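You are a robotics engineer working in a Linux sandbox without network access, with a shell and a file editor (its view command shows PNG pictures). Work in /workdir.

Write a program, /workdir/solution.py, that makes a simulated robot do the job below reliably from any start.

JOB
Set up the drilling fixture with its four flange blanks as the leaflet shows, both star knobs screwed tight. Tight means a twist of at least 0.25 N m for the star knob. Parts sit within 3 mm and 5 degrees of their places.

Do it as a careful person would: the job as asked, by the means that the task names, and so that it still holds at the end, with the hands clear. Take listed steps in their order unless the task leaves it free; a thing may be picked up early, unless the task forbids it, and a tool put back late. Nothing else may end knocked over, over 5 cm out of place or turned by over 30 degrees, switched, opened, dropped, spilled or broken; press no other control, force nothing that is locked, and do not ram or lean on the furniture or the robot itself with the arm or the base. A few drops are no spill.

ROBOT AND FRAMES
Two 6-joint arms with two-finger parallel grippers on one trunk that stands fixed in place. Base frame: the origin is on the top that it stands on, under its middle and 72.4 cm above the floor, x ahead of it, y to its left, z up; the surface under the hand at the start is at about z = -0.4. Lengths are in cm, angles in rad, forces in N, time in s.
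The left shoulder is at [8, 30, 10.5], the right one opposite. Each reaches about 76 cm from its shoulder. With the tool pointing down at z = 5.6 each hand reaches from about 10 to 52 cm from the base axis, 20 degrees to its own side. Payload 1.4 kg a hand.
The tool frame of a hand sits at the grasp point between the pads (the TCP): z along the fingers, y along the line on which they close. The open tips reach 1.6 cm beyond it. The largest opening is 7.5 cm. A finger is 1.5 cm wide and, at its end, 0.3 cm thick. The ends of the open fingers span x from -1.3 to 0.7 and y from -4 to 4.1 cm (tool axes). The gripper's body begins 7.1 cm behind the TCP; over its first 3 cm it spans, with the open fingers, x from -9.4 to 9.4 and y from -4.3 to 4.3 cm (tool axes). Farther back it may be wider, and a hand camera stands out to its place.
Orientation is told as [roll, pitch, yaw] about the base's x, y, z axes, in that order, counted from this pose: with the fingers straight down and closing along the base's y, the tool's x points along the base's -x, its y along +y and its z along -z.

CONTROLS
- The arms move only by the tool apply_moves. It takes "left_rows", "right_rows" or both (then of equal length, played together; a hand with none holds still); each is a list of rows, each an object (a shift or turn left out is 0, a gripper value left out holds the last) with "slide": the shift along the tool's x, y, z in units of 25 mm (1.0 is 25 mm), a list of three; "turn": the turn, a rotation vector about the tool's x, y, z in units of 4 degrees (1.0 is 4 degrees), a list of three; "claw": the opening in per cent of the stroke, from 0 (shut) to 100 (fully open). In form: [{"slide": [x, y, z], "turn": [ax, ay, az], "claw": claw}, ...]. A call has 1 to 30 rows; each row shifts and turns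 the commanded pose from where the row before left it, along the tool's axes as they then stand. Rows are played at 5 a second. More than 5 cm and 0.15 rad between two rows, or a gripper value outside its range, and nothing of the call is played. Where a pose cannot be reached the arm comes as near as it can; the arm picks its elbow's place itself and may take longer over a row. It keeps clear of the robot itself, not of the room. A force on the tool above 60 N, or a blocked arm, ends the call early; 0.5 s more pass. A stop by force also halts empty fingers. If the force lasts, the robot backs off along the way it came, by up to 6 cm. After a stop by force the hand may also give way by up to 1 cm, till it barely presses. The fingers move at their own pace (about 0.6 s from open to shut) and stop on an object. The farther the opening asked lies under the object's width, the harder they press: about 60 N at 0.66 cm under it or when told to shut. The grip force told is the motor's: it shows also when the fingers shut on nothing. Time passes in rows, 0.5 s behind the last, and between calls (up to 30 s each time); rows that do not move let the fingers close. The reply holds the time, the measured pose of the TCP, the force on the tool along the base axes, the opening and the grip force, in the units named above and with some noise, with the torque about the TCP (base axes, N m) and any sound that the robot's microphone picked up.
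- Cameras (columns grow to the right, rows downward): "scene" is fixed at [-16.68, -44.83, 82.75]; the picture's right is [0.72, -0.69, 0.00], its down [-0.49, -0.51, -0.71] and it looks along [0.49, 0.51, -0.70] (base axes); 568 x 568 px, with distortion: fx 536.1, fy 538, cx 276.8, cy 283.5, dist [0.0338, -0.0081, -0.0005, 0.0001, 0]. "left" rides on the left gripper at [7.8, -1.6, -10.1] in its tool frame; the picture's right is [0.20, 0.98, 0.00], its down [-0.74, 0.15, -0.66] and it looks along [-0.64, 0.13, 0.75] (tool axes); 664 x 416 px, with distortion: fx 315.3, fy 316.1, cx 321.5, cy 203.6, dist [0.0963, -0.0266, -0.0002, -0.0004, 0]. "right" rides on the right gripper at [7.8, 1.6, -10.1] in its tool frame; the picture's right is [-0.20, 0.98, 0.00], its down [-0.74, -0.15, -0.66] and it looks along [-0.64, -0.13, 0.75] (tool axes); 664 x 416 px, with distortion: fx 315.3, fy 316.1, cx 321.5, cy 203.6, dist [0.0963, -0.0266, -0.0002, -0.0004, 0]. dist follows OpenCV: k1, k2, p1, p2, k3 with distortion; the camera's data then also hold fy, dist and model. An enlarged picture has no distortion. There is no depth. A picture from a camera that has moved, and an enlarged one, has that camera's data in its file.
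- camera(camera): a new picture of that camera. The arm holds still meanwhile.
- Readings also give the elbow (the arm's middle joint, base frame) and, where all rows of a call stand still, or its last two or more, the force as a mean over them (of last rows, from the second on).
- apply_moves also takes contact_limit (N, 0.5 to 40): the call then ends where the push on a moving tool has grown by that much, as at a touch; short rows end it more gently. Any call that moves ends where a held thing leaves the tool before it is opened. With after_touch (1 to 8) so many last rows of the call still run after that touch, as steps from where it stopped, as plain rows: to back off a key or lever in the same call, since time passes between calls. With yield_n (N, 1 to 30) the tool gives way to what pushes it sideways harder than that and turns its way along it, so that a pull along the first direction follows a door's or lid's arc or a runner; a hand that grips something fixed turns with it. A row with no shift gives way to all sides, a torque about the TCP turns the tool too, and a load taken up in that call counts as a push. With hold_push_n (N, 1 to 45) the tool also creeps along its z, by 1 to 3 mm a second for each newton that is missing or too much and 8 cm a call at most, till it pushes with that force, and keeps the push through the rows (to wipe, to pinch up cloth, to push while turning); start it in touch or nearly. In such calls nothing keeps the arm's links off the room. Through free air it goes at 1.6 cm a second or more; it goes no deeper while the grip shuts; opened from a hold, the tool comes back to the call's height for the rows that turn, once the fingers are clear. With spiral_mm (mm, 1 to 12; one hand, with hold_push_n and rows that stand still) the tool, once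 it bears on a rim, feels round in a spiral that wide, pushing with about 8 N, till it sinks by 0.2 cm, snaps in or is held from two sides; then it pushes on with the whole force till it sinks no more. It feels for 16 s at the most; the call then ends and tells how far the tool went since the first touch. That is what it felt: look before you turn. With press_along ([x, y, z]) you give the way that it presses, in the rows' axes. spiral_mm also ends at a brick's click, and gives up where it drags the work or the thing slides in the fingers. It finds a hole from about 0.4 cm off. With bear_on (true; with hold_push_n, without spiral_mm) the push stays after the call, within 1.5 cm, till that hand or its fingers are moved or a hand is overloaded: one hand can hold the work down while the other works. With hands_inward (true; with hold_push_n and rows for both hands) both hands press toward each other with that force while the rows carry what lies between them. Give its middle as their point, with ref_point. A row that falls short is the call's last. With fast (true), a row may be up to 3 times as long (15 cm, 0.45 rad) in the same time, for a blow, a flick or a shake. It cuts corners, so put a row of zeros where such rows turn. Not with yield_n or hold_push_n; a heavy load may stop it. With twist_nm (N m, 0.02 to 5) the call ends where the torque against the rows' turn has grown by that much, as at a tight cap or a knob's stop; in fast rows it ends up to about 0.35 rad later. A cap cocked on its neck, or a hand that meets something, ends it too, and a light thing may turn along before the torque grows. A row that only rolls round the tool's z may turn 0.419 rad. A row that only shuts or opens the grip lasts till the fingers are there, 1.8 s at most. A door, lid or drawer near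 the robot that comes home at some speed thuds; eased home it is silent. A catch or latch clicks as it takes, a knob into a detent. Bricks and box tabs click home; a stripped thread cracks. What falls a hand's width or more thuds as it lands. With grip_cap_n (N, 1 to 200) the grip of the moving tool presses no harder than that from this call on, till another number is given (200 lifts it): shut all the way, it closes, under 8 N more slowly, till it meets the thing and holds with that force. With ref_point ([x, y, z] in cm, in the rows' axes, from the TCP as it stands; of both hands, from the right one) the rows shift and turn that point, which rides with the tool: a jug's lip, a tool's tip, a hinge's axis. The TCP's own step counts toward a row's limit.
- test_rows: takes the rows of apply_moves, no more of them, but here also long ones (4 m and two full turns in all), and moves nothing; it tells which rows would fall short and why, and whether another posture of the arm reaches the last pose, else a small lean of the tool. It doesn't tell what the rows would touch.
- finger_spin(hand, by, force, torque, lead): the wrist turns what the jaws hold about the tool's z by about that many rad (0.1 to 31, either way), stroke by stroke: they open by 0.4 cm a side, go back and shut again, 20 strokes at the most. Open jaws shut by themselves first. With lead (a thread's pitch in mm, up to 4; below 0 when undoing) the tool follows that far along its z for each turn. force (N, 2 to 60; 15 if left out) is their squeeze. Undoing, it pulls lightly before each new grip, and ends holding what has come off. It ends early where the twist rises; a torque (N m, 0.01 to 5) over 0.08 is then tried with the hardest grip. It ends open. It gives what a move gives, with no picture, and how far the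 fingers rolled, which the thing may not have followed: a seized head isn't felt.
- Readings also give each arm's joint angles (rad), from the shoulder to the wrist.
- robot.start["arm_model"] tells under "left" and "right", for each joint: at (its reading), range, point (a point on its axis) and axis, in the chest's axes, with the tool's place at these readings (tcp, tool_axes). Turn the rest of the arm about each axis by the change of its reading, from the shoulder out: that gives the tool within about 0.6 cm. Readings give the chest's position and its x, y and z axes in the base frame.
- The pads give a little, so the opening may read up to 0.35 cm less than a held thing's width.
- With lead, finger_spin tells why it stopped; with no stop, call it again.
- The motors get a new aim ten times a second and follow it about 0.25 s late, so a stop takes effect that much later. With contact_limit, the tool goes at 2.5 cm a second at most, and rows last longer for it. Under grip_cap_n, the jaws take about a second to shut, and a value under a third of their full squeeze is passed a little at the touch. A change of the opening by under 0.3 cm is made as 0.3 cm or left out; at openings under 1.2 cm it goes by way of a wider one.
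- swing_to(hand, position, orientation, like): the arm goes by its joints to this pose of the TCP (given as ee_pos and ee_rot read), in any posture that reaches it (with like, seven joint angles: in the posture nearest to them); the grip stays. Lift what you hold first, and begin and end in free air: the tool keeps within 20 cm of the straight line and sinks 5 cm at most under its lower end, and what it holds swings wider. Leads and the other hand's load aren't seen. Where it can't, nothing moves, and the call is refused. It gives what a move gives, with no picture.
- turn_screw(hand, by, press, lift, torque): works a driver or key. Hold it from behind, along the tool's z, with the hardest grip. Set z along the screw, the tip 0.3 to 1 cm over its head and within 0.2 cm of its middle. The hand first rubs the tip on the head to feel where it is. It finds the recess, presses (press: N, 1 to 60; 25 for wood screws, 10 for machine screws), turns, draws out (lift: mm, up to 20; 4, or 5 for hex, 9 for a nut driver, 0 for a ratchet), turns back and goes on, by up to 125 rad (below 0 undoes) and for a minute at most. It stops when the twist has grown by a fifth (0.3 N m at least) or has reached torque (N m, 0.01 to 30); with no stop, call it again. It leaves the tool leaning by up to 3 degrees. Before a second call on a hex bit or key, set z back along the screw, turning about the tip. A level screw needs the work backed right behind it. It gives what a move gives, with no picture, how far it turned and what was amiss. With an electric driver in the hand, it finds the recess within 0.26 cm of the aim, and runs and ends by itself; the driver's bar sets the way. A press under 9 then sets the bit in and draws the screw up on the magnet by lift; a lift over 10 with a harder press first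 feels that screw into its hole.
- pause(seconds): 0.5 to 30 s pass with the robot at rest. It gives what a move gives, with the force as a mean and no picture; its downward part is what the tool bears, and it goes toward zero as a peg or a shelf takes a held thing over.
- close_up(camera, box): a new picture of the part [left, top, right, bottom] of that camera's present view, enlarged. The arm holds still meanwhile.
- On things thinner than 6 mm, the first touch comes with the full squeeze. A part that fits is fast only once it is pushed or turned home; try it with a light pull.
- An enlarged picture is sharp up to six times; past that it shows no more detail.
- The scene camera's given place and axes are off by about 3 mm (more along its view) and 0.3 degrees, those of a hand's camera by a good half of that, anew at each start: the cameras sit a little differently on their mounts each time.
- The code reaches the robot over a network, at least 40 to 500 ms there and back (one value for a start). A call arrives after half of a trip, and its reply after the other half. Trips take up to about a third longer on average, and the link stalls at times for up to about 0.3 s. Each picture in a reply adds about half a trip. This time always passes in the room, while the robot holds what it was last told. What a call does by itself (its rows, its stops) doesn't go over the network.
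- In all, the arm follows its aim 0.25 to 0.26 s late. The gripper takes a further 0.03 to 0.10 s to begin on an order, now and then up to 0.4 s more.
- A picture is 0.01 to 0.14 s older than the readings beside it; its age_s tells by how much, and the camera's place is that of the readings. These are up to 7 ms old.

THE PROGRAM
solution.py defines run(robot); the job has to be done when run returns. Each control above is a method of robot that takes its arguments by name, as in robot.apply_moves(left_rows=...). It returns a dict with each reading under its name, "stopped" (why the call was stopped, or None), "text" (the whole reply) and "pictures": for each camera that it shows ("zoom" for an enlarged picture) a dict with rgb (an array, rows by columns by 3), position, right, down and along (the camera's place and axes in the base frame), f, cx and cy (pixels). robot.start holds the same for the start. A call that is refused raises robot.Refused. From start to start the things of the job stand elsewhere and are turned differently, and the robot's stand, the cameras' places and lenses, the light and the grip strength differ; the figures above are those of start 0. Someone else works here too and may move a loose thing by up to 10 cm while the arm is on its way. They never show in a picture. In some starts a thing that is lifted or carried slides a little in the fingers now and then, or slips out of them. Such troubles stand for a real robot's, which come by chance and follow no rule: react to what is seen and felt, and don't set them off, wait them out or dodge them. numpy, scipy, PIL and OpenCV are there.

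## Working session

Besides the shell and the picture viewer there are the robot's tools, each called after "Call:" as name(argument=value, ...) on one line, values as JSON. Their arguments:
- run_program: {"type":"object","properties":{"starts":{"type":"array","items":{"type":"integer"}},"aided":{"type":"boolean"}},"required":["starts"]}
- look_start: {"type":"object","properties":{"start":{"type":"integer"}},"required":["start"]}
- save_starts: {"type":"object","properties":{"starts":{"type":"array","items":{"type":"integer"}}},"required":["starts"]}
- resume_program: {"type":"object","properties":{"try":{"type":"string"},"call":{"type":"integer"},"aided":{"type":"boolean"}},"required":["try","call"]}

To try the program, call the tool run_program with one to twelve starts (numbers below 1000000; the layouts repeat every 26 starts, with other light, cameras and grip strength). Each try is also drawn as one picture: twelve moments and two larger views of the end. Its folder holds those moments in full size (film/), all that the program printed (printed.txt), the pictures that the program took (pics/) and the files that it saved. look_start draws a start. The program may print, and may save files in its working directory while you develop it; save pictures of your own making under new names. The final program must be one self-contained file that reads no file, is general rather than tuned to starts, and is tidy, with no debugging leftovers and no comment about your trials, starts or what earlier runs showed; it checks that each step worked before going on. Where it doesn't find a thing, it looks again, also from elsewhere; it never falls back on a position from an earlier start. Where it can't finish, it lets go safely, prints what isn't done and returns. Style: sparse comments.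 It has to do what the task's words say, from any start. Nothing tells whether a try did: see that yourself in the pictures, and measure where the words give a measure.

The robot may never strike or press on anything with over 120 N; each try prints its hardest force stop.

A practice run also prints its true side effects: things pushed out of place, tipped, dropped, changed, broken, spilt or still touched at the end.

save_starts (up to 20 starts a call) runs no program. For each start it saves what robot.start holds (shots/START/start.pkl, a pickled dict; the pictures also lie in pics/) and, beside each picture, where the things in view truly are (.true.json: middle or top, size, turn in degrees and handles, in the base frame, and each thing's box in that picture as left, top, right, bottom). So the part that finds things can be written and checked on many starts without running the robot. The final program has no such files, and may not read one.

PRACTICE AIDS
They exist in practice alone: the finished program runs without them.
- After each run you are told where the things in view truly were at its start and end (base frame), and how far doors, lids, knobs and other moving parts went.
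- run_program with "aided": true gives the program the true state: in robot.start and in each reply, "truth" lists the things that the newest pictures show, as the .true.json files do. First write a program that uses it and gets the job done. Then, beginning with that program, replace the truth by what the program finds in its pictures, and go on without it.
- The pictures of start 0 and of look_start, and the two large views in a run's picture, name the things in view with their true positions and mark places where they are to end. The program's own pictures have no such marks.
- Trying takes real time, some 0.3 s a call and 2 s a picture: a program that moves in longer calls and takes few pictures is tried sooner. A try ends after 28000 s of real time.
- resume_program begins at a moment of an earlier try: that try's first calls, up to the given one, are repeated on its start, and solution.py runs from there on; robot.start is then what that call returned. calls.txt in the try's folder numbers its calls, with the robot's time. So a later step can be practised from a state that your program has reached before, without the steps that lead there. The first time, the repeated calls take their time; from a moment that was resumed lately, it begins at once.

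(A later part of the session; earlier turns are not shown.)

Call:
run_program(starts=[301,302,303,304,305,306,307,308,309,310,311,312])

```text
start 301: the program ran to its end; ended at 1588 s after 816 calls; force stops 0; side effects: none; picture: runs/045_start301/film.png
truly, at the start (base frame, cm): locating pin middle [52.1, 18.4, 1.3], turned -97.0 degrees; flange blank middle [51.8, -22.9, 0.9], turned 40.0 degrees; locating pin middle [42.0, -4.7, 1.6], turned 170.0 degrees; flange blank middle [16.9, -28.1, 0.9], turned -83.0 degrees; locating pin middle [57.3, 3.3, 1.6], turned 38.0 degrees; flange blank middle [27.4, -45.7, 0.9], turned 152.0 degrees; locating pin middle [15.1, 0.3, 1.6], turned 147.0 degrees; flange blank middle [20.8, -36.5, 0.9], turned 95.0 degrees; tooling ball middle [47.6, -14.0, 2.4], turned -107.0 degrees; brass setting puck middle [23.8, 15.1, 1.7], turned 168.0 degrees; lift spring middle [56.8, 11.8, 1.3], turned 25.0 degrees; bridge clamp middle [46.2, -37.6, 1.0], turned 54.0 degrees; thick washer middle [30.0, 6.1, 0.2], turned -44.0 degrees; lift spring middle [48.5, -3.5, 1.3], turned 169.0 degrees; bridge clamp middle [59.5, -50.1, 0.7], turned 75.0 degrees; thick washer middle [22.8, 5.5, 0.2], turned 152.0 degrees
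truly, at the end (base frame, cm): locating pin middle [40.2, -11.9, 2.4], turned -123.0 degrees; flange blank middle [30.4, -25.3, 4.1], turned 40.0 degrees; flange blank middle [31.3, -11.3, 4.1], turned -142.0 degrees; locating pin middle [31.3, -11.4, 2.4], turned 18.0 degrees; flange blank middle [40.3, -11.9, 4.1], turned -118.0 degrees; flange blank middle [39.4, -25.9, 4.1], turned 50.0 degrees; tooling ball middle [30.8, -18.4, 3.2], turned -109.0 degrees; brass setting puck middle [39.9, -18.9, 2.5], turned 123.0 degrees; lift spring middle [35.8, -11.7, 3.5], turned -25.0 degrees; bridge clamp middle [34.9, -25.7, 5.5], turned -4.0 degrees; thick washer middle [35.9, -11.6, 6.8], turned -89.0 degrees; lift spring middle [35.0, -25.6, 3.5], turned 169.0 degrees; bridge clamp middle [35.9, -11.6, 5.5], turned 176.0 degrees; thick washer middle [34.8, -25.7, 6.8], turned 92.0 degrees; star knob middle [34.9, -25.6, 8.4], turned -130.0 degrees; star knob middle [35.8, -11.6, 8.4], turned 82.0 degrees
A star knob is tight at 0.55 N m.
A star knob is tight at 0.50 N m.

start 302: the program ran to its end; ended at 1568 s after 885 calls; force stops 0; side effects: none; picture: runs/045_start302/film.png
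truly, at the start (base frame, cm): locating pin middle [32.4, 38.9, 1.3], turned 121.0 degrees; flange blank middle [13.0, -7.7, 0.8], turned -130.0 degrees; locating pin middle [59.5, 45.5, 1.5], turned 68.0 degrees; flange blank middle [22.2, 4.3, 0.8], turned -94.0 degrees; locating pin middle [12.3, 50.3, 1.5], turned 78.0 degrees; flange blank middle [49.9, 11.6, 0.8], turned -149.0 degrees; locating pin middle [31.0, 44.4, 1.5], turned -76.0 degrees; flange blank middle [26.1, -12.8, 0.8], turned -53.0 degrees; tooling ball middle [46.7, 35.9, 2.3], turned -116.0 degrees; brass setting puck middle [24.4, 28.9, 1.6], turned -113.0 degrees; lift spring middle [13.0, 33.2, 1.3], turned 83.0 degrees; bridge clamp middle [15.5, 22.3, 0.6], turned 49.0 degrees; thick washer middle [16.9, 46.1, 0.1], turned -37.0 degrees; lift spring middle [55.3, 31.2, 1.3], turned -162.0 degrees; bridge clamp middle [9.8, 10.4, 0.6], turned -149.0 degrees; thick washer middle [25.9, 39.7, 0.1], turned -42.0 degrees
truly, at the end (base frame, cm): locating pin middle [33.6, 28.2, 2.3], turned 173.0 degrees; flange blank middle [40.2, 12.9, 4.0], turned -115.0 degrees; flange blank middle [31.3, 14.3, 4.0], turned -48.0 degrees; flange blank middle [33.6, 28.1, 4.0], turned -119.0 degrees; locating pin middle [42.4, 26.7, 2.3], turned -94.0 degrees; flange blank middle [42.5, 26.7, 4.0], turned -49.0 degrees; tooling ball middle [32.5, 21.2, 3.1], turned 169.0 degrees; brass setting puck middle [41.3, 19.8, 2.4], turned -127.0 degrees; lift spring middle [38.0, 27.5, 3.5], turned -21.0 degrees; bridge clamp middle [38.0, 27.5, 5.4], turned -9.0 degrees; thick washer middle [35.8, 13.7, 6.8], turned -86.0 degrees; lift spring middle [35.8, 13.6, 3.5], turned 167.0 degrees; bridge clamp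 middle [35.8, 13.7, 5.4], turned -9.0 degrees; thick washer middle [38.0, 27.4, 6.8], turned -86.0 degrees; star knob middle [35.7, 13.6, 8.4], turned 111.0 degrees; star knob middle [38.0, 27.4, 8.4], turned 141.0 degrees
Trying again: the left hand was held up (stopped in row 7 (left hand): the held thing left the tool; the commanded pose is now the measured one)
Trying again: the left arm fell short (None)
Trying again: the left arm fell short (None)
Trying again: the left hand was held up (stopped in row 7 (left hand): the held thing left the tool; the commanded pose is now the measured one)
Trying again: the left hand was held up (stopped in row 6 (left hand): the held thing left the tool; the commanded pose is now the measured one)
Trying again: the left arm fell short (stopped in row 6 (left hand): the held thing left the tool; the commanded pose is now the measured one)
A star knob is tight at 0.52 N m.
A star knob is tight at 0.53 N m.

start 303: the program ran to its end; ended at 1567 s after 860 calls; force stops 0; side effects: none; picture: runs/045_start303/film.png
truly, at the start (base frame, cm): locating pin middle [24.6, 1.4, 0.9], turned 28.0 degrees; flange blank middle [38.0, -36.8, 0.1], turned 101.0 degrees; locating pin middle [23.1, -10.8, 0.9], turned -32.0 degrees; flange blank middle [39.1, -49.2, 0.1], turned -146.0 degrees; locating pin middle [42.0, 4.0, 0.6], turned 26.0 degrees; flange blank middle [46.8, -42.9, 0.1], turned 16.0 degrees; locating pin middle [42.8, 22.6, 0.6], turned 7.0 degrees; flange blank middle [22.3, -20.9, 0.1], turned 11.0 degrees; tooling ball middle [45.1, 17.9, 1.6], turned 27.0 degrees; brass setting puck middle [53.1, -6.9, 1.0], turned -91.0 degrees; lift spring middle [38.5, -30.4, 0.6], turned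 -27.0 degrees; bridge clamp middle [57.2, -51.6, 0.0], turned -172.0 degrees; thick washer middle [22.4, 1.1, -0.6], turned 114.0 degrees; lift spring middle [12.6, -13.1, 0.6], turned 19.0 degrees; bridge clamp middle [52.8, -26.4, 0.0], turned -145.0 degrees; thick washer middle [22.3, 15.4, -0.6], turned -153.0 degrees
truly, at the end (base frame, cm): flange blank middle [36.7, -21.1, 3.3], turned 133.0 degrees; flange blank middle [45.4, -18.9, 3.3], turned -115.0 degrees; flange blank middle [41.9, -5.4, 3.3], turned 90.0 degrees; locating pin middle [41.9, -5.4, 1.7], turned -113.0 degrees; flange blank middle [33.2, -7.7, 3.3], turned 0.0 degrees; tooling ball middle [34.9, -14.4, 2.4], turned -18.0 degrees; brass setting puck middle [43.7, -12.2, 1.8], turned -91.0 degrees; lift spring middle [37.6, -6.5, 2.8], turned -39.0 degrees; bridge clamp middle [41.1, -20.0, 4.8], turned -166.0 degrees; thick washer middle [41.1, -20.0, 6.1], turned 66.0 degrees; lift spring middle [41.1, -20.1, 2.8], turned -89.0 degrees; bridge clamp middle [37.5, -6.6, 4.8], turned -166.0 degrees; thick washer middle [37.6, -6.5, 6.1], turned 178.0 degrees; star knob middle [41.1, -20.1, 7.7], turned -29.0 degrees; star knob middle [37.6, -6.5, 7.7], turned -134.0 degrees; clamp rest middle [55.1, -36.6, -0.4], turned -73.0 degrees
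Trying again: the flange is not where it was
Trying again: the right hand was held up (stopped in row 6 (right hand): the held thing left the tool; the commanded pose is now the measured one)
Trying again: the right hand was held up (stopped in row 6 (right hand): the held thing left the tool; the commanded pose is now the measured one)
Trying again: the right hand was held up (stopped in row 7 (right hand): the held thing left the tool; the commanded pose is now the measured one)
A star knob is tight at 0.61 N m.
A star knob is tight at 0.57 N m.

start 304: the program ran to its end; ended at 1474 s after 741 calls; force stops 0; side effects: none; picture: runs/045_start304/film.png
truly, at the start (base frame, cm): locating pin middle [54.4, -4.4, 1.6], turned 52.0 degrees; flange blank middle [26.7, -38.1, 0.9], turned -66.0 degrees; locating pin middle [25.8, 26.9, 1.6], turned -23.0 degrees; flange blank middle [33.7, -62.9, 0.9], turned -14.0 degrees; locating pin middle [20.2, 10.5, 1.6], turned 144.0 degrees; flange blank middle [54.5, -23.7, 0.9], turned -21.0 degrees; locating pin middle [39.8, -5.2, 1.6], turned -95.0 degrees; flange blank middle [25.0, -53.5, 0.9], turned -86.0 degrees; tooling ball middle [33.8, -7.4, 2.4], turned 30.0 degrees; brass setting puck middle [27.8, -0.2, 1.7], turned 67.0 degrees; lift spring middle [24.2, -18.3, 1.3], turned 81.0 degrees; bridge clamp middle [64.8, -43.0, 0.7], turned -163.0 degrees; lift spring middle [6.3, 8.2, 1.3], turned -56.0 degrees; bridge clamp middle [51.2, -51.0, 1.3], turned -87.0 degrees; thick washer middle [54.5, 2.7, 0.2], turned -177.0 degrees; star knob middle [16.5, -7.7, 1.0], turned -132.0 degrees
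truly, at the end (base frame, cm): flange blank middle [35.0, -28.0, 4.1], turned -52.0 degrees; flange blank middle [42.2, -13.0, 4.1], turned 18.0 degrees; flange blank middle [33.2, -14.1, 4.1], turned -19.0 degrees; flange blank middle [44.0, -26.9, 4.1], turned -54.0 degrees; tooling ball middle [34.2, -21.1, 3.2], turned -1.0 degrees; brass setting puck middle [43.1, -19.9, 2.5], turned 22.0 degrees; lift spring middle [37.8, -13.5, 3.5], turned 81.0 degrees; bridge clamp middle [37.8, -13.5, 5.5], turned -173.0 degrees; thick washer middle [37.7, -13.5, 6.8], turned -110.0 degrees; lift spring middle [39.5, -27.4, 3.5], turned -158.0 degrees; bridge clamp middle [39.5, -27.4, 5.5], turned 7.0 degrees; thick washer middle [39.6, -27.4, 6.8], turned 154.0 degrees; star knob middle [39.5, -27.4, 8.4], turned 133.0 degrees; star knob middle [37.7, -13.5, 8.4], turned -178.0 degrees; clamp rest middle [48.2, -51.1, 0.4], turned -87.0 degrees
A star knob is tight at 0.53 N m.
A star knob is tight at 0.77 N m.

start 305: the program ran to its end; ended at 1327 s after 801 calls; force stops 0; side effects: none; picture: runs/045_start305/film.png
truly, at the start (base frame, cm): locating pin middle [50.2, 2.6, 1.9], turned -93.0 degrees; flange blank middle [36.7, -9.5, 1.1], turned -143.0 degrees; locating pin middle [65.8, 42.1, 1.9], turned 60.0 degrees; flange blank middle [12.5, -7.6, 1.1], turned 124.0 degrees; locating pin middle [51.1, 44.1, 1.9], turned 30.0 degrees; locating pin middle [55.8, 13.7, 1.9], turned -158.0 degrees; flange blank middle [12.8, 8.8, 1.1], turned -103.0 degrees; tooling ball middle [54.2, 6.5, 2.6], turned -80.0 degrees; brass setting puck middle [60.9, 19.4, 2.0], turned -105.0 degrees; lift spring middle [37.6, 30.1, 1.6],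 turned -58.0 degrees; bridge clamp middle [23.4, -18.6, 1.6], turned -121.0 degrees; thick washer middle [31.5, 30.7, 0.4], turned -5.0 degrees; lift spring middle [23.6, 36.7, 1.6], turned -113.0 degrees; bridge clamp middle [28.6, -21.7, 1.6], turned -121.0 degrees; thick washer middle [49.0, 16.0, 0.4], turned 77.0 degrees; star knob middle [33.3, 49.7, 1.2], turned -117.0 degrees
truly, at the end (base frame, cm): flange blank middle [35.1, 17.3, 4.3], turned -114.0 degrees; locating pin middle [35.0, 17.3, 2.7], turned 16.0 degrees; flange blank middle [33.9, 0.7, 4.3], turned 126.0 degrees; locating pin middle [42.2, 11.9, 2.7], turned 0.0 degrees; flange blank middle [26.7, 6.1, 4.3], turned -113.0 degrees; locating pin middle [26.7, 6.1, 2.7], turned 173.0 degrees; flange blank middle [42.3, 11.9, 4.3], turned -45.0 degrees; tooling ball middle [30.9, 11.7, 3.4], turned -95.0 degrees; brass setting puck middle [38.1, 6.3, 2.8], turned -120.0 degrees; lift spring middle [38.6, 14.6, 3.8], turned -46.0 degrees; bridge clamp middle [30.4, 3.3, 5.7], turned -37.0 degrees; thick washer middle [38.7, 14.6, 7.1], turned -49.0 degrees; lift spring middle [30.3, 3.4, 3.8], turned -148.0 degrees; bridge clamp middle [38.7, 14.6, 5.7], turned -37.0 degrees; thick washer middle [30.4, 3.4, 7.1], turned -10.0 degrees; star knob middle [38.7, 14.6, 8.7], turned 160.0 degrees
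Trying again: the right hand does not get there
A star knob is tight at 0.59 N m.
A star knob is tight at 0.61 N m.

start 306: the program ran to its end; ended at 1846 s after 911 calls; force stops 0; side effects: none; picture: runs/045_start306/film.png
truly, at the start (base frame, cm): locating pin middle [39.3, 26.7, 1.7], turned -135.0 degrees; flange blank middle [51.9, -34.6, 1.0], turned 180.0 degrees; flange blank middle [24.2, -56.9, 1.0], turned 106.0 degrees; locating pin middle [27.6, 9.2, 1.7], turned -133.0 degrees; flange blank middle [28.6, -39.3, 1.0], turned 113.0 degrees; locating pin middle [10.1, 9.7, 1.7], turned -154.0 degrees; flange blank middle [53.0, -60.5, 1.0], turned -2.0 degrees; tooling ball middle [53.6, 7.4, 0.9], turned -84.0 degrees; brass setting puck middle [33.7, 25.9, 1.8], turned 158.0 degrees; lift spring middle [47.0, -20.3, 1.4], turned 3.0 degrees; bridge clamp middle [13.5, -48.7, 0.8], turned -64.0 degrees; thick washer middle [5.9, -11.2, 0.3], turned -70.0 degrees; lift spring middle [28.3, -4.5, 1.4], turned -176.0 degrees; bridge clamp middle [34.8, -51.0, 0.8], turned -85.0 degrees; thick washer middle [52.9, 14.1, 0.3], turned -104.0 degrees; star knob middle [14.2, -14.2, 1.1], turned 88.0 degrees
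truly, at the end (base frame, cm): locating pin middle [32.7, -13.9, 2.5], turned -121.0 degrees; flange blank middle [33.5, -27.9, 4.2], turned -180.0 degrees; flange blank middle [41.7, -13.4, 4.2], turned -150.0 degrees; flange blank middle [42.4, -27.4, 4.2], turned 128.0 degrees; flange blank middle [32.7, -13.9, 4.2], turned 60.0 degrees; tooling ball middle [33.1, -20.9, 3.3], turned -100.0 degrees; brass setting puck middle [42.1, -20.4, 2.6], turned 83.0 degrees; lift spring middle [38.0, -27.7, 3.6], turned 140.0 degrees; bridge clamp middle [37.3, -13.6, 5.6], turned 3.0 degrees; thick washer middle [38.0, -27.7, 6.9], turned -132.0 degrees; lift spring middle [37.3, -13.6, 3.6], turned 166.0 degrees; bridge clamp middle [37.9, -27.6, 5.6], turned 3.0 degrees; thick washer middle [37.2, -13.7, 6.9], turned -135.0 degrees; star knob middle [37.2, -13.6, 8.5], turned 76.0 degrees; star knob middle [37.9, -27.6, 8.5], turned -175.0 degrees
Trying again: the spring has moved
Trying again: the spring does not go home
Trying again: the spring is not where it was
Trying again: the spring has moved
Trying again: the spring has moved
A star knob is tight at 0.49 N m.
A star knob is tight at 0.54 N m.

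start 307: the program ran to its end; ended at 1657 s after 967 calls; force stops 0; side effects: none; picture: runs/045_start307/film.png
truly, at the start (base frame, cm): locating pin middle [21.6, 40.1, 1.7], turned 58.0 degrees; flange blank middle [47.6, -7.1, 1.0], turned -41.0 degrees; locating pin middle [66.0, 40.4, 1.7], turned -78.0 degrees; flange blank middle [31.9, -15.1, 1.0], turned -10.0 degrees; locating pin middle [41.4, 54.7, 1.7], turned -50.0 degrees; flange blank middle [18.2, 1.4, 1.0], turned 127.0 degrees; locating pin middle [31.3, 35.1, 1.7], turned -9.0 degrees; flange blank middle [17.9, -10.2, 1.0], turned -154.0 degrees; tooling ball middle [27.5, 27.0, 2.5], turned -41.0 degrees; brass setting puck middle [28.1, 12.4, 1.8], turned -108.0 degrees; lift spring middle [22.8, 16.8, 1.5], turned 89.0 degrees; bridge clamp middle [29.7, -25.6, 0.8], turned -46.0 degrees; thick washer middle [26.3, 3.3, 0.3], turned -141.0 degrees; lift spring middle [68.2, 45.0, 1.5], turned 73.0 degrees; bridge clamp middle [53.5, -30.1, 0.8], turned 17.0 degrees; thick washer middle [57.7, 51.3, 0.3], turned -136.0 degrees
truly, at the end (base frame, cm): locating pin middle [44.8, 12.9, 2.5], turned 73.0 degrees; flange blank middle [41.9, -0.8, 4.2], turned -9.0 degrees; locating pin middle [33.1, 1.0, 2.5], turned -138.0 degrees; flange blank middle [33.1, 1.0, 4.2], turned -56.0 degrees; flange blank middle [44.9, 12.9, 4.2], turned -157.0 degrees; locating pin middle [36.0, 14.7, 2.5], turned -42.0 degrees; flange blank middle [36.0, 14.8, 4.2], turned -93.0 degrees; tooling ball middle [34.6, 7.8, 3.3], turned -56.0 degrees; brass setting puck middle [43.4, 6.0, 2.6], turned -94.0 degrees; lift spring middle [37.5, 0.1, 3.7], turned 72.0 degrees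; bridge clamp middle [40.5, 13.8, 5.6], turned -13.0 degrees; thick washer middle [37.6, 0.0, 7.0], turned -141.0 degrees; lift spring middle [40.4, 13.8, 3.7], turned 57.0 degrees; bridge clamp middle [37.6, 0.2, 5.6], turned -12.0 degrees; thick washer middle [40.4, 13.8, 7.0], turned -164.0 degrees; star knob middle [40.4, 13.8, 8.6], turned -165.0 degrees
Trying again: the fingers missed the spring
Trying again: the spring does not sit right
A star knob is tight at 0.59 N m.
A star knob is tight at 0.59 N m.

start 308: the program ran to its end; ended at 1536 s after 793 calls; force stops 0; side effects: none; picture: runs/045_start308/film.png
truly, at the start (base frame, cm): locating pin middle [45.6, -7.0, 1.4], turned 84.0 degrees; flange blank middle [25.0, -35.1, 0.7], turned 78.0 degrees; locating pin middle [23.4, -10.3, 1.4], turned 174.0 degrees; flange blank middle [23.1, -59.9, 0.7], turned 177.0 degrees; locating pin middle [29.1, 19.8, 1.4], turned 47.0 degrees; flange blank middle [25.1, -45.0, 0.7], turned -138.0 degrees; locating pin middle [23.6, -22.0, 1.4], turned 87.0 degrees; flange blank middle [31.7, -53.2, 0.7], turned -62.0 degrees; tooling ball middle [35.3, 20.2, 2.2], turned 126.0 degrees; brass setting puck middle [24.7, 5.7, 1.5], turned -13.0 degrees; lift spring middle [5.7, 13.1, 1.1], turned 175.0 degrees; bridge clamp middle [49.6, -63.3, 0.5], turned -20.0 degrees; thick washer middle [21.8, -28.1, 0.0], turned -119.0 degrees; lift spring middle [11.5, -7.2, 1.1], turned 100.0 degrees; bridge clamp middle [51.1, -36.4, 0.5], turned -59.0 degrees; thick washer middle [16.6, -29.0, 0.0], turned -74.0 degrees
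truly, at the end (base frame, cm): flange blank middle [38.1, -15.7, 3.9], turned 48.0 degrees; flange blank middle [31.3, -30.8, 3.9], turned -108.0 degrees; flange blank middle [29.2, -16.9, 3.9], turned 27.0 degrees; flange blank middle [40.1, -29.5, 3.9], turned -29.0 degrees; tooling ball middle [30.3, -23.9, 3.0], turned 82.0 degrees; brass setting puck middle [39.1, -22.6, 2.3], turned -59.0 degrees; lift spring middle [33.7, -16.3, 3.3], turned 44.0 degrees; bridge clamp middle [33.7, -16.4, 5.3], turned 8.0 degrees; thick washer middle [35.7, -30.1, 6.7], turned -163.0 degrees; lift spring middle [35.8, -30.1, 3.3], turned 28.0 degrees; bridge clamp middle [35.7, -30.2, 5.3], turned 8.0 degrees; thick washer middle [33.7, -16.2, 6.7], turned 90.0 degrees; star knob middle [35.7, -30.1, 8.3], turned 140.0 degrees; star knob middle [33.7, -16.3, 8.3], turned 35.0 degrees; clamp rest middle [48.1, -48.5, 0.2], turned -82.0 degrees
Trying again: the spring does not go home
A star knob is tight at 0.63 N m.
A star knob is tight at 0.58 N m.

start 309: the program ran to its end; ended at 1376 s after 796 calls; force stops 0; side effects: none; picture: runs/045_start309/film.png
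truly, at the start (base frame, cm): locating pin middle [26.0, 19.6, 0.9], turned 3.0 degrees; flange blank middle [19.9, -34.8, 0.1], turned -136.0 degrees; locating pin middle [6.3, 14.0, 0.9], turned -85.0 degrees; flange blank middle [16.2, -58.0, 0.1], turned -76.0 degrees; locating pin middle [47.8, -7.5, 0.9], turned -116.0 degrees; flange blank middle [62.7, -41.4, 0.1], turned 63.0 degrees; locating pin middle [27.9, -5.2, 0.6], turned -142.0 degrees; flange blank middle [22.7, -26.2, 0.1], turned -170.0 degrees; tooling ball middle [27.6, -1.1, 1.6], turned 152.0 degrees; brass setting puck middle [50.1, 21.0, 1.0], turned -6.0 degrees; lift spring middle [26.6, 5.9, 0.6], turned -26.0 degrees; bridge clamp middle [51.2, -31.3, 0.0], turned -59.0 degrees; thick washer middle [24.6, -14.8, -0.6], turned -171.0 degrees; lift spring middle [12.1, 11.7, 0.6], turned -38.0 degrees; bridge clamp middle [42.4, -60.4, 0.0], turned -154.0 degrees; thick washer middle [21.1, -6.2, -0.6], turned 12.0 degrees
truly, at the end (base frame, cm): flange blank middle [41.0, -27.4, 3.3], turned -69.0 degrees; flange blank middle [30.6, -14.3, 3.3], turned -2.0 degrees; flange blank middle [32.1, -28.3, 3.3], turned 35.0 degrees; flange blank middle [39.6, -13.4, 3.3], turned -82.0 degrees; tooling ball middle [31.3, -21.3, 2.4], turned 105.0 degrees; brass setting puck middle [40.3, -20.4, 1.8], turned -69.0 degrees; lift spring middle [36.7, -27.8, 2.8], turned -81.0 degrees; bridge clamp middle [35.1, -13.9, 4.8], turned 6.0 degrees; thick washer middle [36.7, -27.8, 6.1], turned -172.0 degrees; lift spring middle [35.1, -13.9, 2.8], turned -176.0 degrees; bridge clamp middle [36.5, -27.8, 4.8], turned -174.0 degrees; star knob middle [36.6, -27.8, 7.7], turned 45.0 degrees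; star knob middle [35.1, -13.9, 7.7], turned 118.0 degrees; clamp rest middle [48.2, -46.6, -0.4], turned -84.0 degrees
Trying again: the pin is not where it was
Trying again: the right arm fell short (stopped in row 14 (right hand): the held thing left the tool; the commanded pose is now the measured one)
A star knob is tight at 0.57 N m.
A star knob is tight at 0.61 N m.

start 310: the program ran to its end; ended at 1447 s after 840 calls; force stops 0; side effects: none; picture: runs/045_start310/film.png
truly, at the start (base frame, cm): locating pin middle [42.2, 1.5, 1.0], turned -89.0 degrees; flange blank middle [16.2, 25.7, 0.3], turned -133.0 degrees; locating pin middle [47.7, 12.4, 1.0], turned 23.0 degrees; flange blank middle [19.8, 16.4, 0.3], turned -137.0 degrees; locating pin middle [46.2, 24.2, 1.0], turned 27.0 degrees; locating pin middle [49.4, 2.6, 1.0], turned -147.0 degrees; flange blank middle [0.8, -10.8, 0.3], turned -154.0 degrees; tooling ball middle [61.9, 35.6, 1.8], turned 177.0 degrees; brass setting puck middle [35.0, 25.8, 1.1], turned 105.0 degrees; lift spring middle [43.9, 43.3, 0.7], turned 143.0 degrees; bridge clamp middle [30.7, -9.0, 0.1], turned -159.0 degrees; thick washer middle [64.3, 42.8, -0.4], turned -131.0 degrees; lift spring middle [25.1, 21.4, 0.7], turned -134.0 degrees; bridge clamp middle [-8.6, 17.9, 0.1], turned -123.0 degrees; thick washer middle [60.2, 46.5, -0.4], turned -168.0 degrees; star knob middle [29.9, 38.8, 0.4], turned 179.0 degrees
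truly, at the end (base frame, cm): flange blank middle [35.9, 16.4, 3.5], turned -134.0 degrees; locating pin middle [35.9, 16.4, 1.8], turned -67.0 degrees; flange blank middle [41.0, 8.9, 3.5], turned -94.0 degrees; locating pin middle [41.0, 8.9, 1.8], turned 13.0 degrees; flange blank middle [24.4, 8.5, 3.5], turned -19.0 degrees; flange blank middle [29.6, 1.0, 3.5], turned -46.0 degrees; tooling ball middle [30.2, 12.4, 2.6], turned 149.0 degrees; brass setting puck middle [35.3, 5.0, 1.9], turned 75.0 degrees; lift spring middle [38.5, 12.7, 2.9], turned 98.0 degrees; bridge clamp middle [27.0, 4.7, 4.9], turned 124.0 degrees; thick washer middle [38.5, 12.6, 6.3], turned 150.0 degrees; lift spring middle [26.9, 4.7, 2.9], turned -148.0 degrees; bridge clamp middle [38.5, 12.6, 4.9], turned -55.0 degrees; thick washer middle [26.9, 4.7, 6.3], turned 117.0 degrees; star knob middle [38.5, 12.7, 7.9], turned 107.0 degrees; star knob middle [27.0, 4.7, 7.9], turned 126.0 degrees
Trying again: the left arm fell short (stopped in row 5 (left hand): the held thing left the tool; the commanded pose is now the measured one)
A star knob is tight at 0.58 N m.
A star knob is tight at 0.60 N m.

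start 311: the program ran to its end; ended at 1356 s after 768 calls; force stops 0; side effects: none; picture: runs/045_start311/film.png
truly, at the start (base frame, cm): locating pin middle [12.4, 14.2, 0.9], turned -1.0 degrees; flange blank middle [18.1, -47.1, 0.1], turned -52.0 degrees; locating pin middle [47.4, -13.1, 0.9], turned 24.0 degrees; flange blank middle [22.9, -58.3, 0.1], turned -88.0 degrees; locating pin middle [18.1, -1.9, 0.9], turned -79.0 degrees; flange blank middle [19.8, -14.3, 0.1], turned 105.0 degrees; locating pin middle [53.3, 13.9, 0.9], turned -4.0 degrees; flange blank middle [48.0, -61.5, 0.1], turned 1.0 degrees; tooling ball middle [33.0, 0.6, 1.6], turned 113.0 degrees; brass setting puck middle [25.7, -2.0, 1.0], turned -21.0 degrees; lift spring middle [20.3, -32.2, 0.6], turned 154.0 degrees; bridge clamp middle [37.6, -47.1, 0.0], turned -92.0 degrees; thick washer middle [41.7, -8.9, -0.6], turned 136.0 degrees; lift spring middle [33.1, 9.7, 0.6], turned 107.0 degrees; bridge clamp middle [50.4, -48.1, 0.6], turned -82.0 degrees; thick washer middle [54.4, -16.9, -0.6], turned -91.0 degrees
truly, at the end (base frame, cm): flange blank middle [41.0, -31.1, 3.3], turned -20.0 degrees; flange blank middle [31.9, -31.0, 3.3], turned -29.0 degrees; flange blank middle [41.0, -17.0, 3.3], turned 102.0 degrees; locating pin middle [32.1, -17.0, 1.7], turned -20.0 degrees; flange blank middle [32.1, -17.0, 3.3], turned 62.0 degrees; tooling ball middle [32.0, -24.1, 2.4], turned 67.0 degrees; brass setting puck middle [40.9, -24.1, 1.8], turned -67.0 degrees; lift spring middle [36.6, -17.0, 2.8], turned 133.0 degrees; bridge clamp middle [36.5, -17.1, 4.8], turned -1.0 degrees; thick washer middle [36.5, -31.0, 6.1], turned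 78.0 degrees; lift spring middle [36.5, -31.1, 2.8], turned 47.0 degrees; bridge clamp middle [36.5, -31.1, 4.8], turned -1.0 degrees; thick washer middle [36.6, -17.1, 6.1], turned -122.0 degrees; star knob middle [36.4, -31.1, 7.7], turned -177.0 degrees; star knob middle [36.5, -17.1, 7.7], turned -60.0 degrees
A star knob is tight at 0.57 N m.
A star knob is tight at 0.48 N m.

start 312: the program ran to its end; ended at 1487 s after 835 calls; force stops 0; side effects: none; picture: runs/045_start312/film.png
truly, at the start (base frame, cm): locating pin middle [50.4, 10.5, 1.4], turned 160.0 degrees; flange blank middle [11.5, -0.6, 0.7], turned 161.0 degrees; locating pin middle [30.3, 31.0, 1.4], turned -128.0 degrees; flange blank middle [28.1, -28.5, 0.7], turned 54.0 degrees; locating pin middle [36.5, 26.2, 1.4], turned -31.0 degrees; flange blank middle [14.0, 18.2, 0.7], turned 75.0 degrees; locating pin middle [14.1, 35.1, 1.4], turned 143.0 degrees; flange blank middle [25.5, -12.8, 0.7], turned -48.0 degrees; tooling ball middle [44.4, 55.7, 2.2], turned 151.0 degrees; brass setting puck middle [46.8, -4.1, 1.5], turned -139.0 degrees; lift spring middle [43.8, 25.1, 1.1], turned -43.0 degrees; bridge clamp middle [45.1, -29.0, 0.5], turned 86.0 degrees; thick washer middle [57.3, 35.8, 0.0], turned -159.0 degrees; lift spring middle [27.1, 38.0, 1.1], turned 179.0 degrees; bridge clamp middle [7.8, -10.9, 0.5], turned 112.0 degrees; thick washer middle [19.0, 24.2, 0.0], turned 125.0 degrees
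truly, at the end (base frame, cm): locating pin middle [28.7, 4.5, 2.2], turned 159.0 degrees; flange blank middle [40.6, 16.3, 3.9], turned -107.0 degrees; flange blank middle [37.5, 2.5, 3.9], turned 86.0 degrees; locating pin middle [31.7, 18.2, 2.2], turned 14.0 degrees; flange blank middle [28.7, 4.4, 3.9], turned 62.0 degrees; locating pin middle [40.6, 16.2, 2.2], turned -101.0 degrees; flange blank middle [31.8, 18.2, 3.9], turned -5.0 degrees; tooling ball middle [30.3, 11.3, 3.0], turned 92.0 degrees; brass setting puck middle [39.0, 9.4, 2.3], turned -138.0 degrees; lift spring middle [33.1, 3.6, 3.3], turned -87.0 degrees; bridge clamp middle [33.1, 3.5, 5.3], turned -13.0 degrees; thick washer middle [33.2, 3.6, 6.6], turned 171.0 degrees; lift spring middle [36.1, 17.2, 3.3], turned 134.0 degrees; bridge clamp middle [36.1, 17.2, 5.3], turned 167.0 degrees; thick washer middle [36.2, 17.3, 6.6], turned 79.0 degrees; star knob middle [33.1, 3.5, 8.2], turned -2.0 degrees
Trying again: the pin is not where it was
A star knob is tight at 0.61 N m.
A star knob is tight at 0.52 N m.
```

```bash
cd /workdir && ls runs/045_start301 runs/045_start301/film && cat t_end.py && cp solution.py final_045.py
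```

```text
runs/045_start301:
calls.txt
film
film.png
pics
printed.txt
solution.py

runs/045_start301/film:
00_0s.png
01_57s.png
02_104s.png
03_170s.png
04_243s.png
05_383s.png
06_531s.png
07_775s.png
08_906s.png
09_1118s.png
10_1311s.png
11_1588s.png
from dev import *
ims=[]
for d in sorted(glob.glob('runs/%s_*'%sys.argv[1])):
    fs=sorted(glob.glob(d+'/pics/*_zoom.png'),key=lambda f:int(os.path.basename(f).split('_')[0]))
    if len(fs)<100: continue
    im=cv2.imread(fs[-2]);im=(255*(im/255.)**.75).astype(np.uint8);im=cv2.resize(im,(498,312),interpolation=cv2.INTER_AREA)
    cv2.putText(im,d[5:],(4,14),0,.5,(0,255,0),1);ims.append(im)
while len(ims)%3: ims.append(0*ims[0])
cv2.imwrite('/tmp/a.png',np.vstack([np.hstack(ims[i:i+3]) for i in range(0,len(ims),3)]))
```

View /workdir/runs/045_start302/film.png

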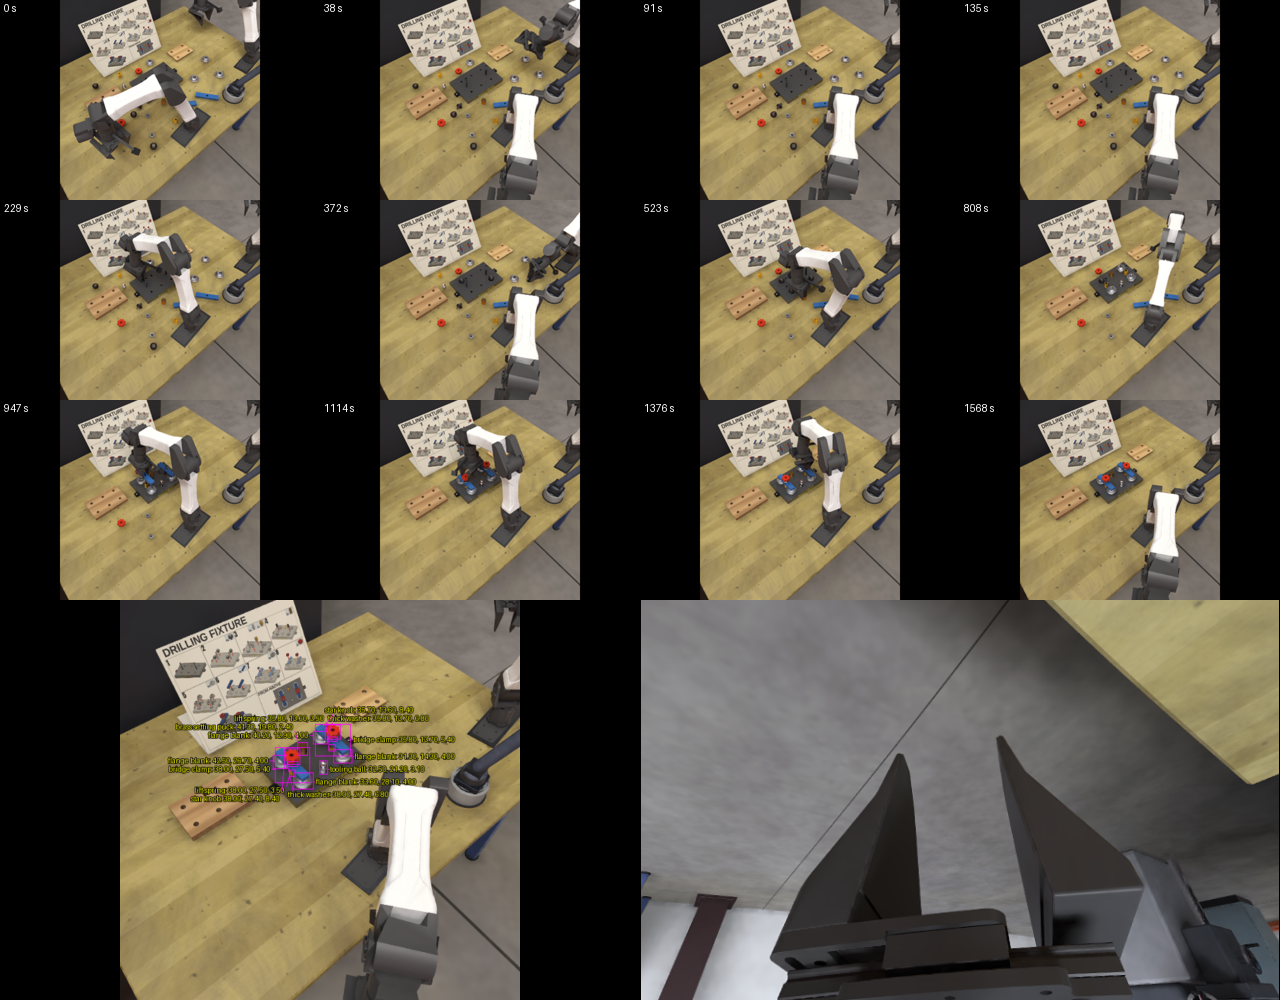

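```bash
cd /workdir && python t_end.py 045 && python - <<'E'
import glob,cv2,numpy as np
ims=[]
for d in sorted(glob.glob('runs/045_*')):
    f=sorted(glob.glob(d+'/film/11_*'))[0]
    im=cv2.imread(f);im=cv2.resize(im,(480,480),interpolation=cv2.INTER_AREA)
    cv2.putText(im,d[5:],(4,14),0,.5,(0,255,0),1);ims.append(im)
cv2.imwrite('/tmp/b.png',np.vstack([np.hstack(ims[i:i+4]) for i in range(0,12,4)]))
E
for d in runs/045_*; do echo $d $(cmp $d/solution.py solution.py && echo same) $(grep -c -i -E "thud" $d/calls.txt) $(grep -c "left the tool" $d/calls.txt); done; head -5 runs/045_start302/calls.txt
```

```text
runs/045_start301 same 0 0
runs/045_start302 same 0 0
runs/045_start303 same 0 0
runs/045_start304 same 0 0
runs/045_start305 same 0 0
runs/045_start306 same 0 0
runs/045_start307 same 0 0
runs/045_start308 same 0 0
runs/045_start309 same 0 0
runs/045_start310 same 0 0
runs/045_start311 same 0 0
runs/045_start312 same 0 0
1 0.1 s close_up
2 1.6 s close_up
3 1.8 s close_up
4 1.9 s close_up
5 2.8 s swing_to
```

View /tmp/a.png

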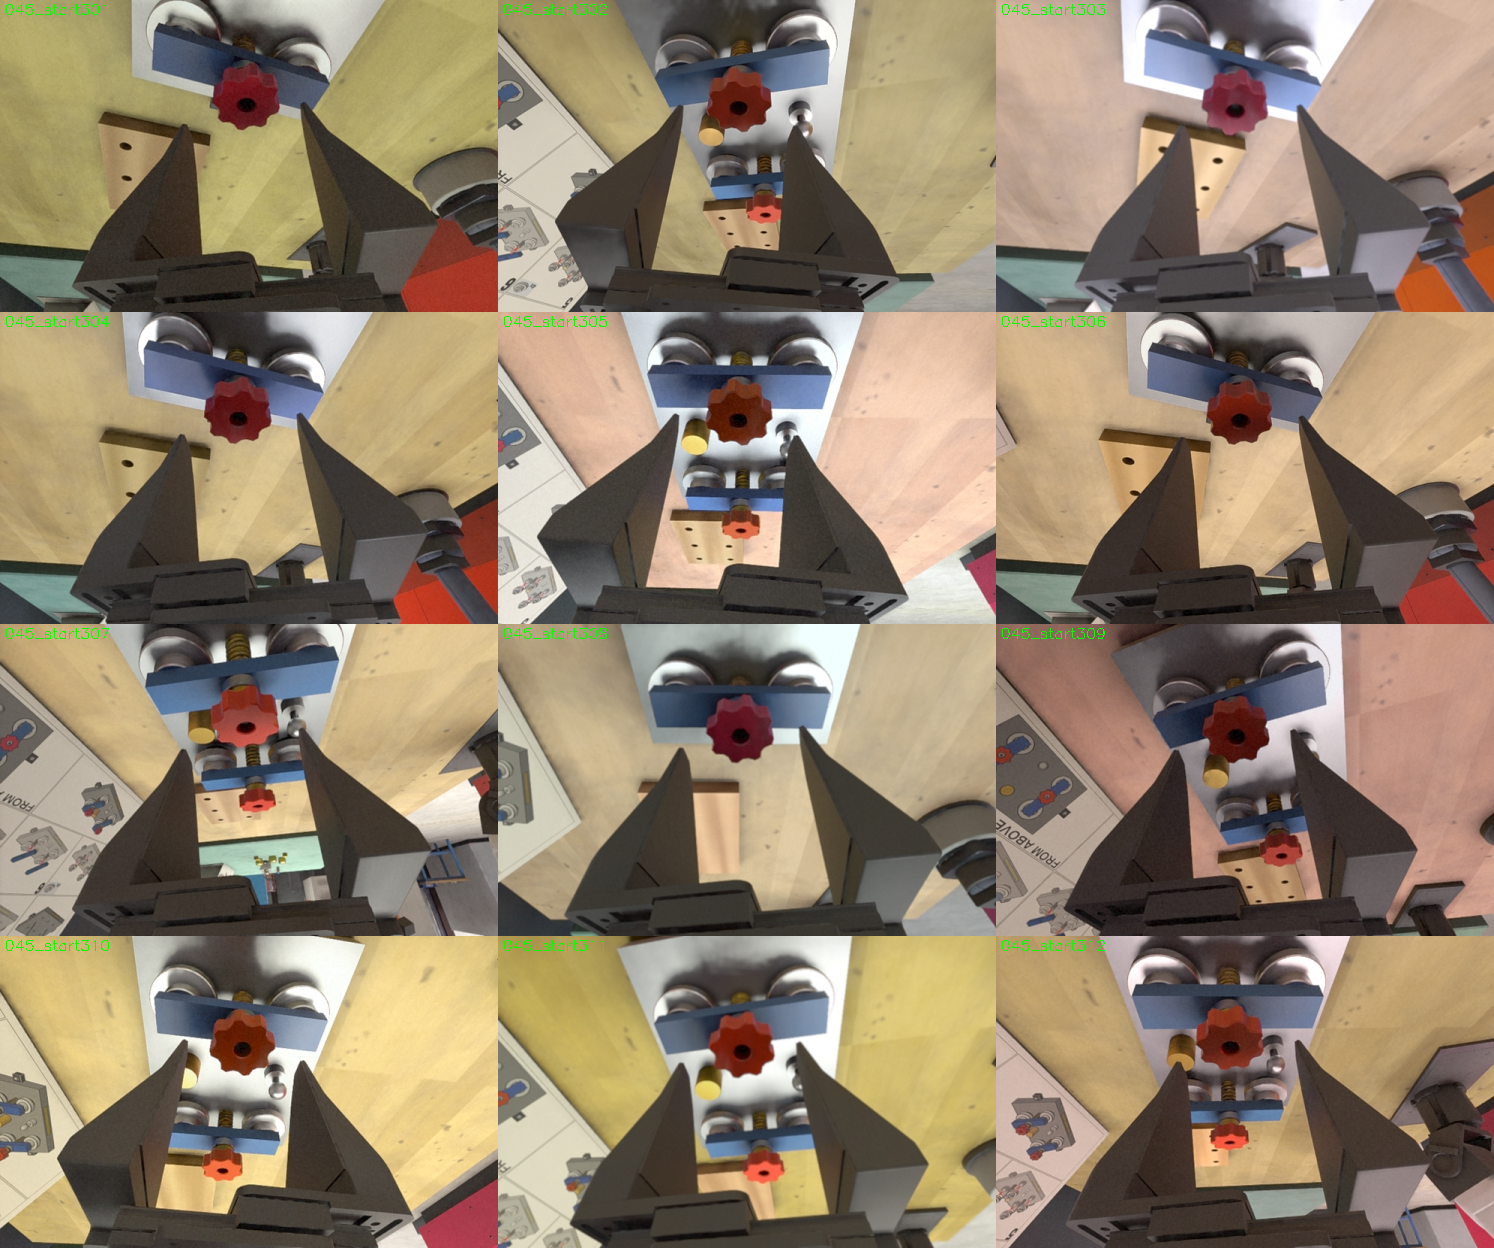

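View /tmp/b.png

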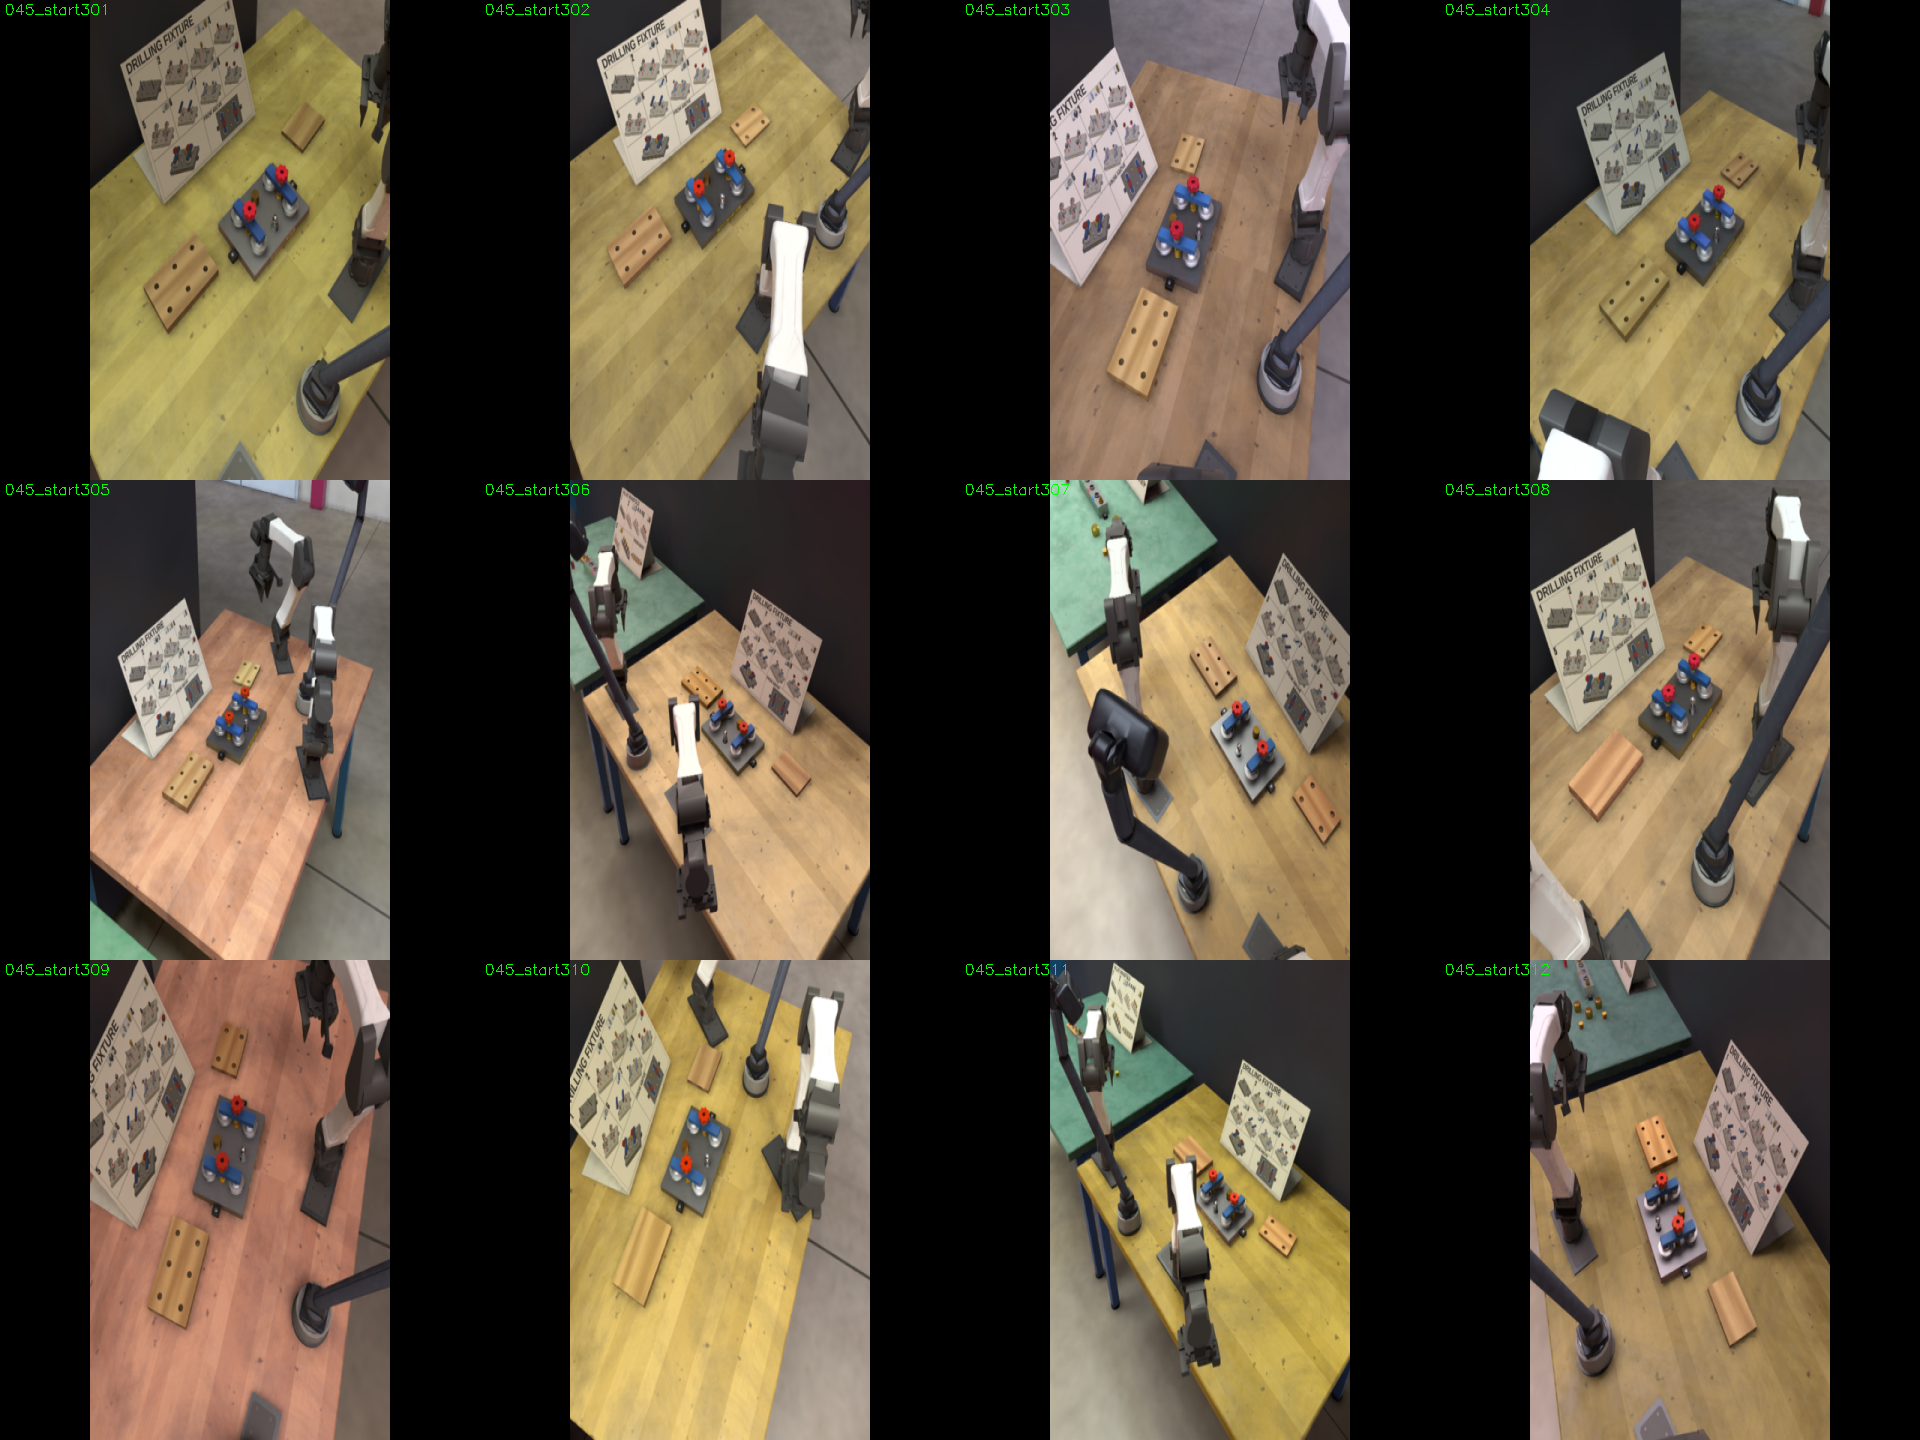

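```bash
cd /workdir && grep -n -E '#|print\(' solution.py | cut -c1-190; grep -n '^import\|^from' solution.py; grep -n "fell short" solution.py; sed -n '/^def run/,$p' solution.py
```

```text
22:# ---------------------------------------------------------------- geometry
97:# ---------------------------------------------------------------- kinematics
179:# ---------------------------------------------------------------- clearance
275:# ---------------------------------------------------------------- shapes
488:# ---------------------------------------------------------------- pictures
662:# ---------------------------------------------------------------- the room
756:# ---------------------------------------------------------------- arms
1259:# ---------------------------------------------------------------- finding the furniture
1376:# ---------------------------------------------------------------- finding the parts
1622:# ---------------------------------------------------------------- keeping track of the parts
1788:    # With the wall known, the arms have more postures to choose from.
1820:# ---------------------------------------------------------------- planning
1822:# Width between the fingers, lowest height on the part that they may reach, greatest lean, price, roll.
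2009:# ---------------------------------------------------------------- handling the parts
2330:# ---------------------------------------------------------------- the star knobs
2446:                print('Trying again:', trouble)
2455:# ---------------------------------------------------------------- the job
2457:# The leaflet's steps: part, places, height above the plate, and the seat's depth and slack.
2544:            print('Trying again:', trouble)
2566:            print('A star knob is tight at %.2f N m.' % Turner(rig, knob).tighten())
2570:        print('Stopped: %s.' % trouble)
2571:        print('Not done:', ', '.join(['fit %d x %s' % (count, kind) for kind, count in left.items() if count] +
2:import contextlib
3:import copy
4:import functools
5:import itertools
6:from types import SimpleNamespace
8:import cv2
9:import numpy as np
10:from scipy import ndimage
11:from scipy.optimize import linear_sum_assignment
12:from scipy.spatial import ConvexHull
13:from scipy.spatial.distance import cdist
14:from scipy.spatial.transform import Rotation
1049:            raise Trouble('the %s arm fell short (%s)' % (self.name, stopped))
def run(robot):
    rig, survey, tight = Rig(robot), None, 0
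    try:
        survey = look_round(rig)
        for kind, places, *measures in STEPS:
            fill(survey, [Seat(rig.room.plate, kind, at, *measures) for at in places])
        for knob in [thing for thing in rig.room.fitted if thing.kind == 'knob']:
            print('A star knob is tight at %.2f N m.' % Turner(rig, knob).tighten())
            tight += 1
    except Trouble as trouble:
        left = {kind: count - sum(thing.kind == kind for thing in rig.room.fitted) for kind, count in COUNTS.items()}
        print('Stopped: %s.' % trouble)
        print('Not done:', ', '.join(['fit %d x %s' % (count, kind) for kind, count in left.items() if count] +
                                     ['tighten %d x knob' % (COUNTS['knob'] - tight)]))
    for arm in rig.arms:
        stand_clear(survey, arm)
```

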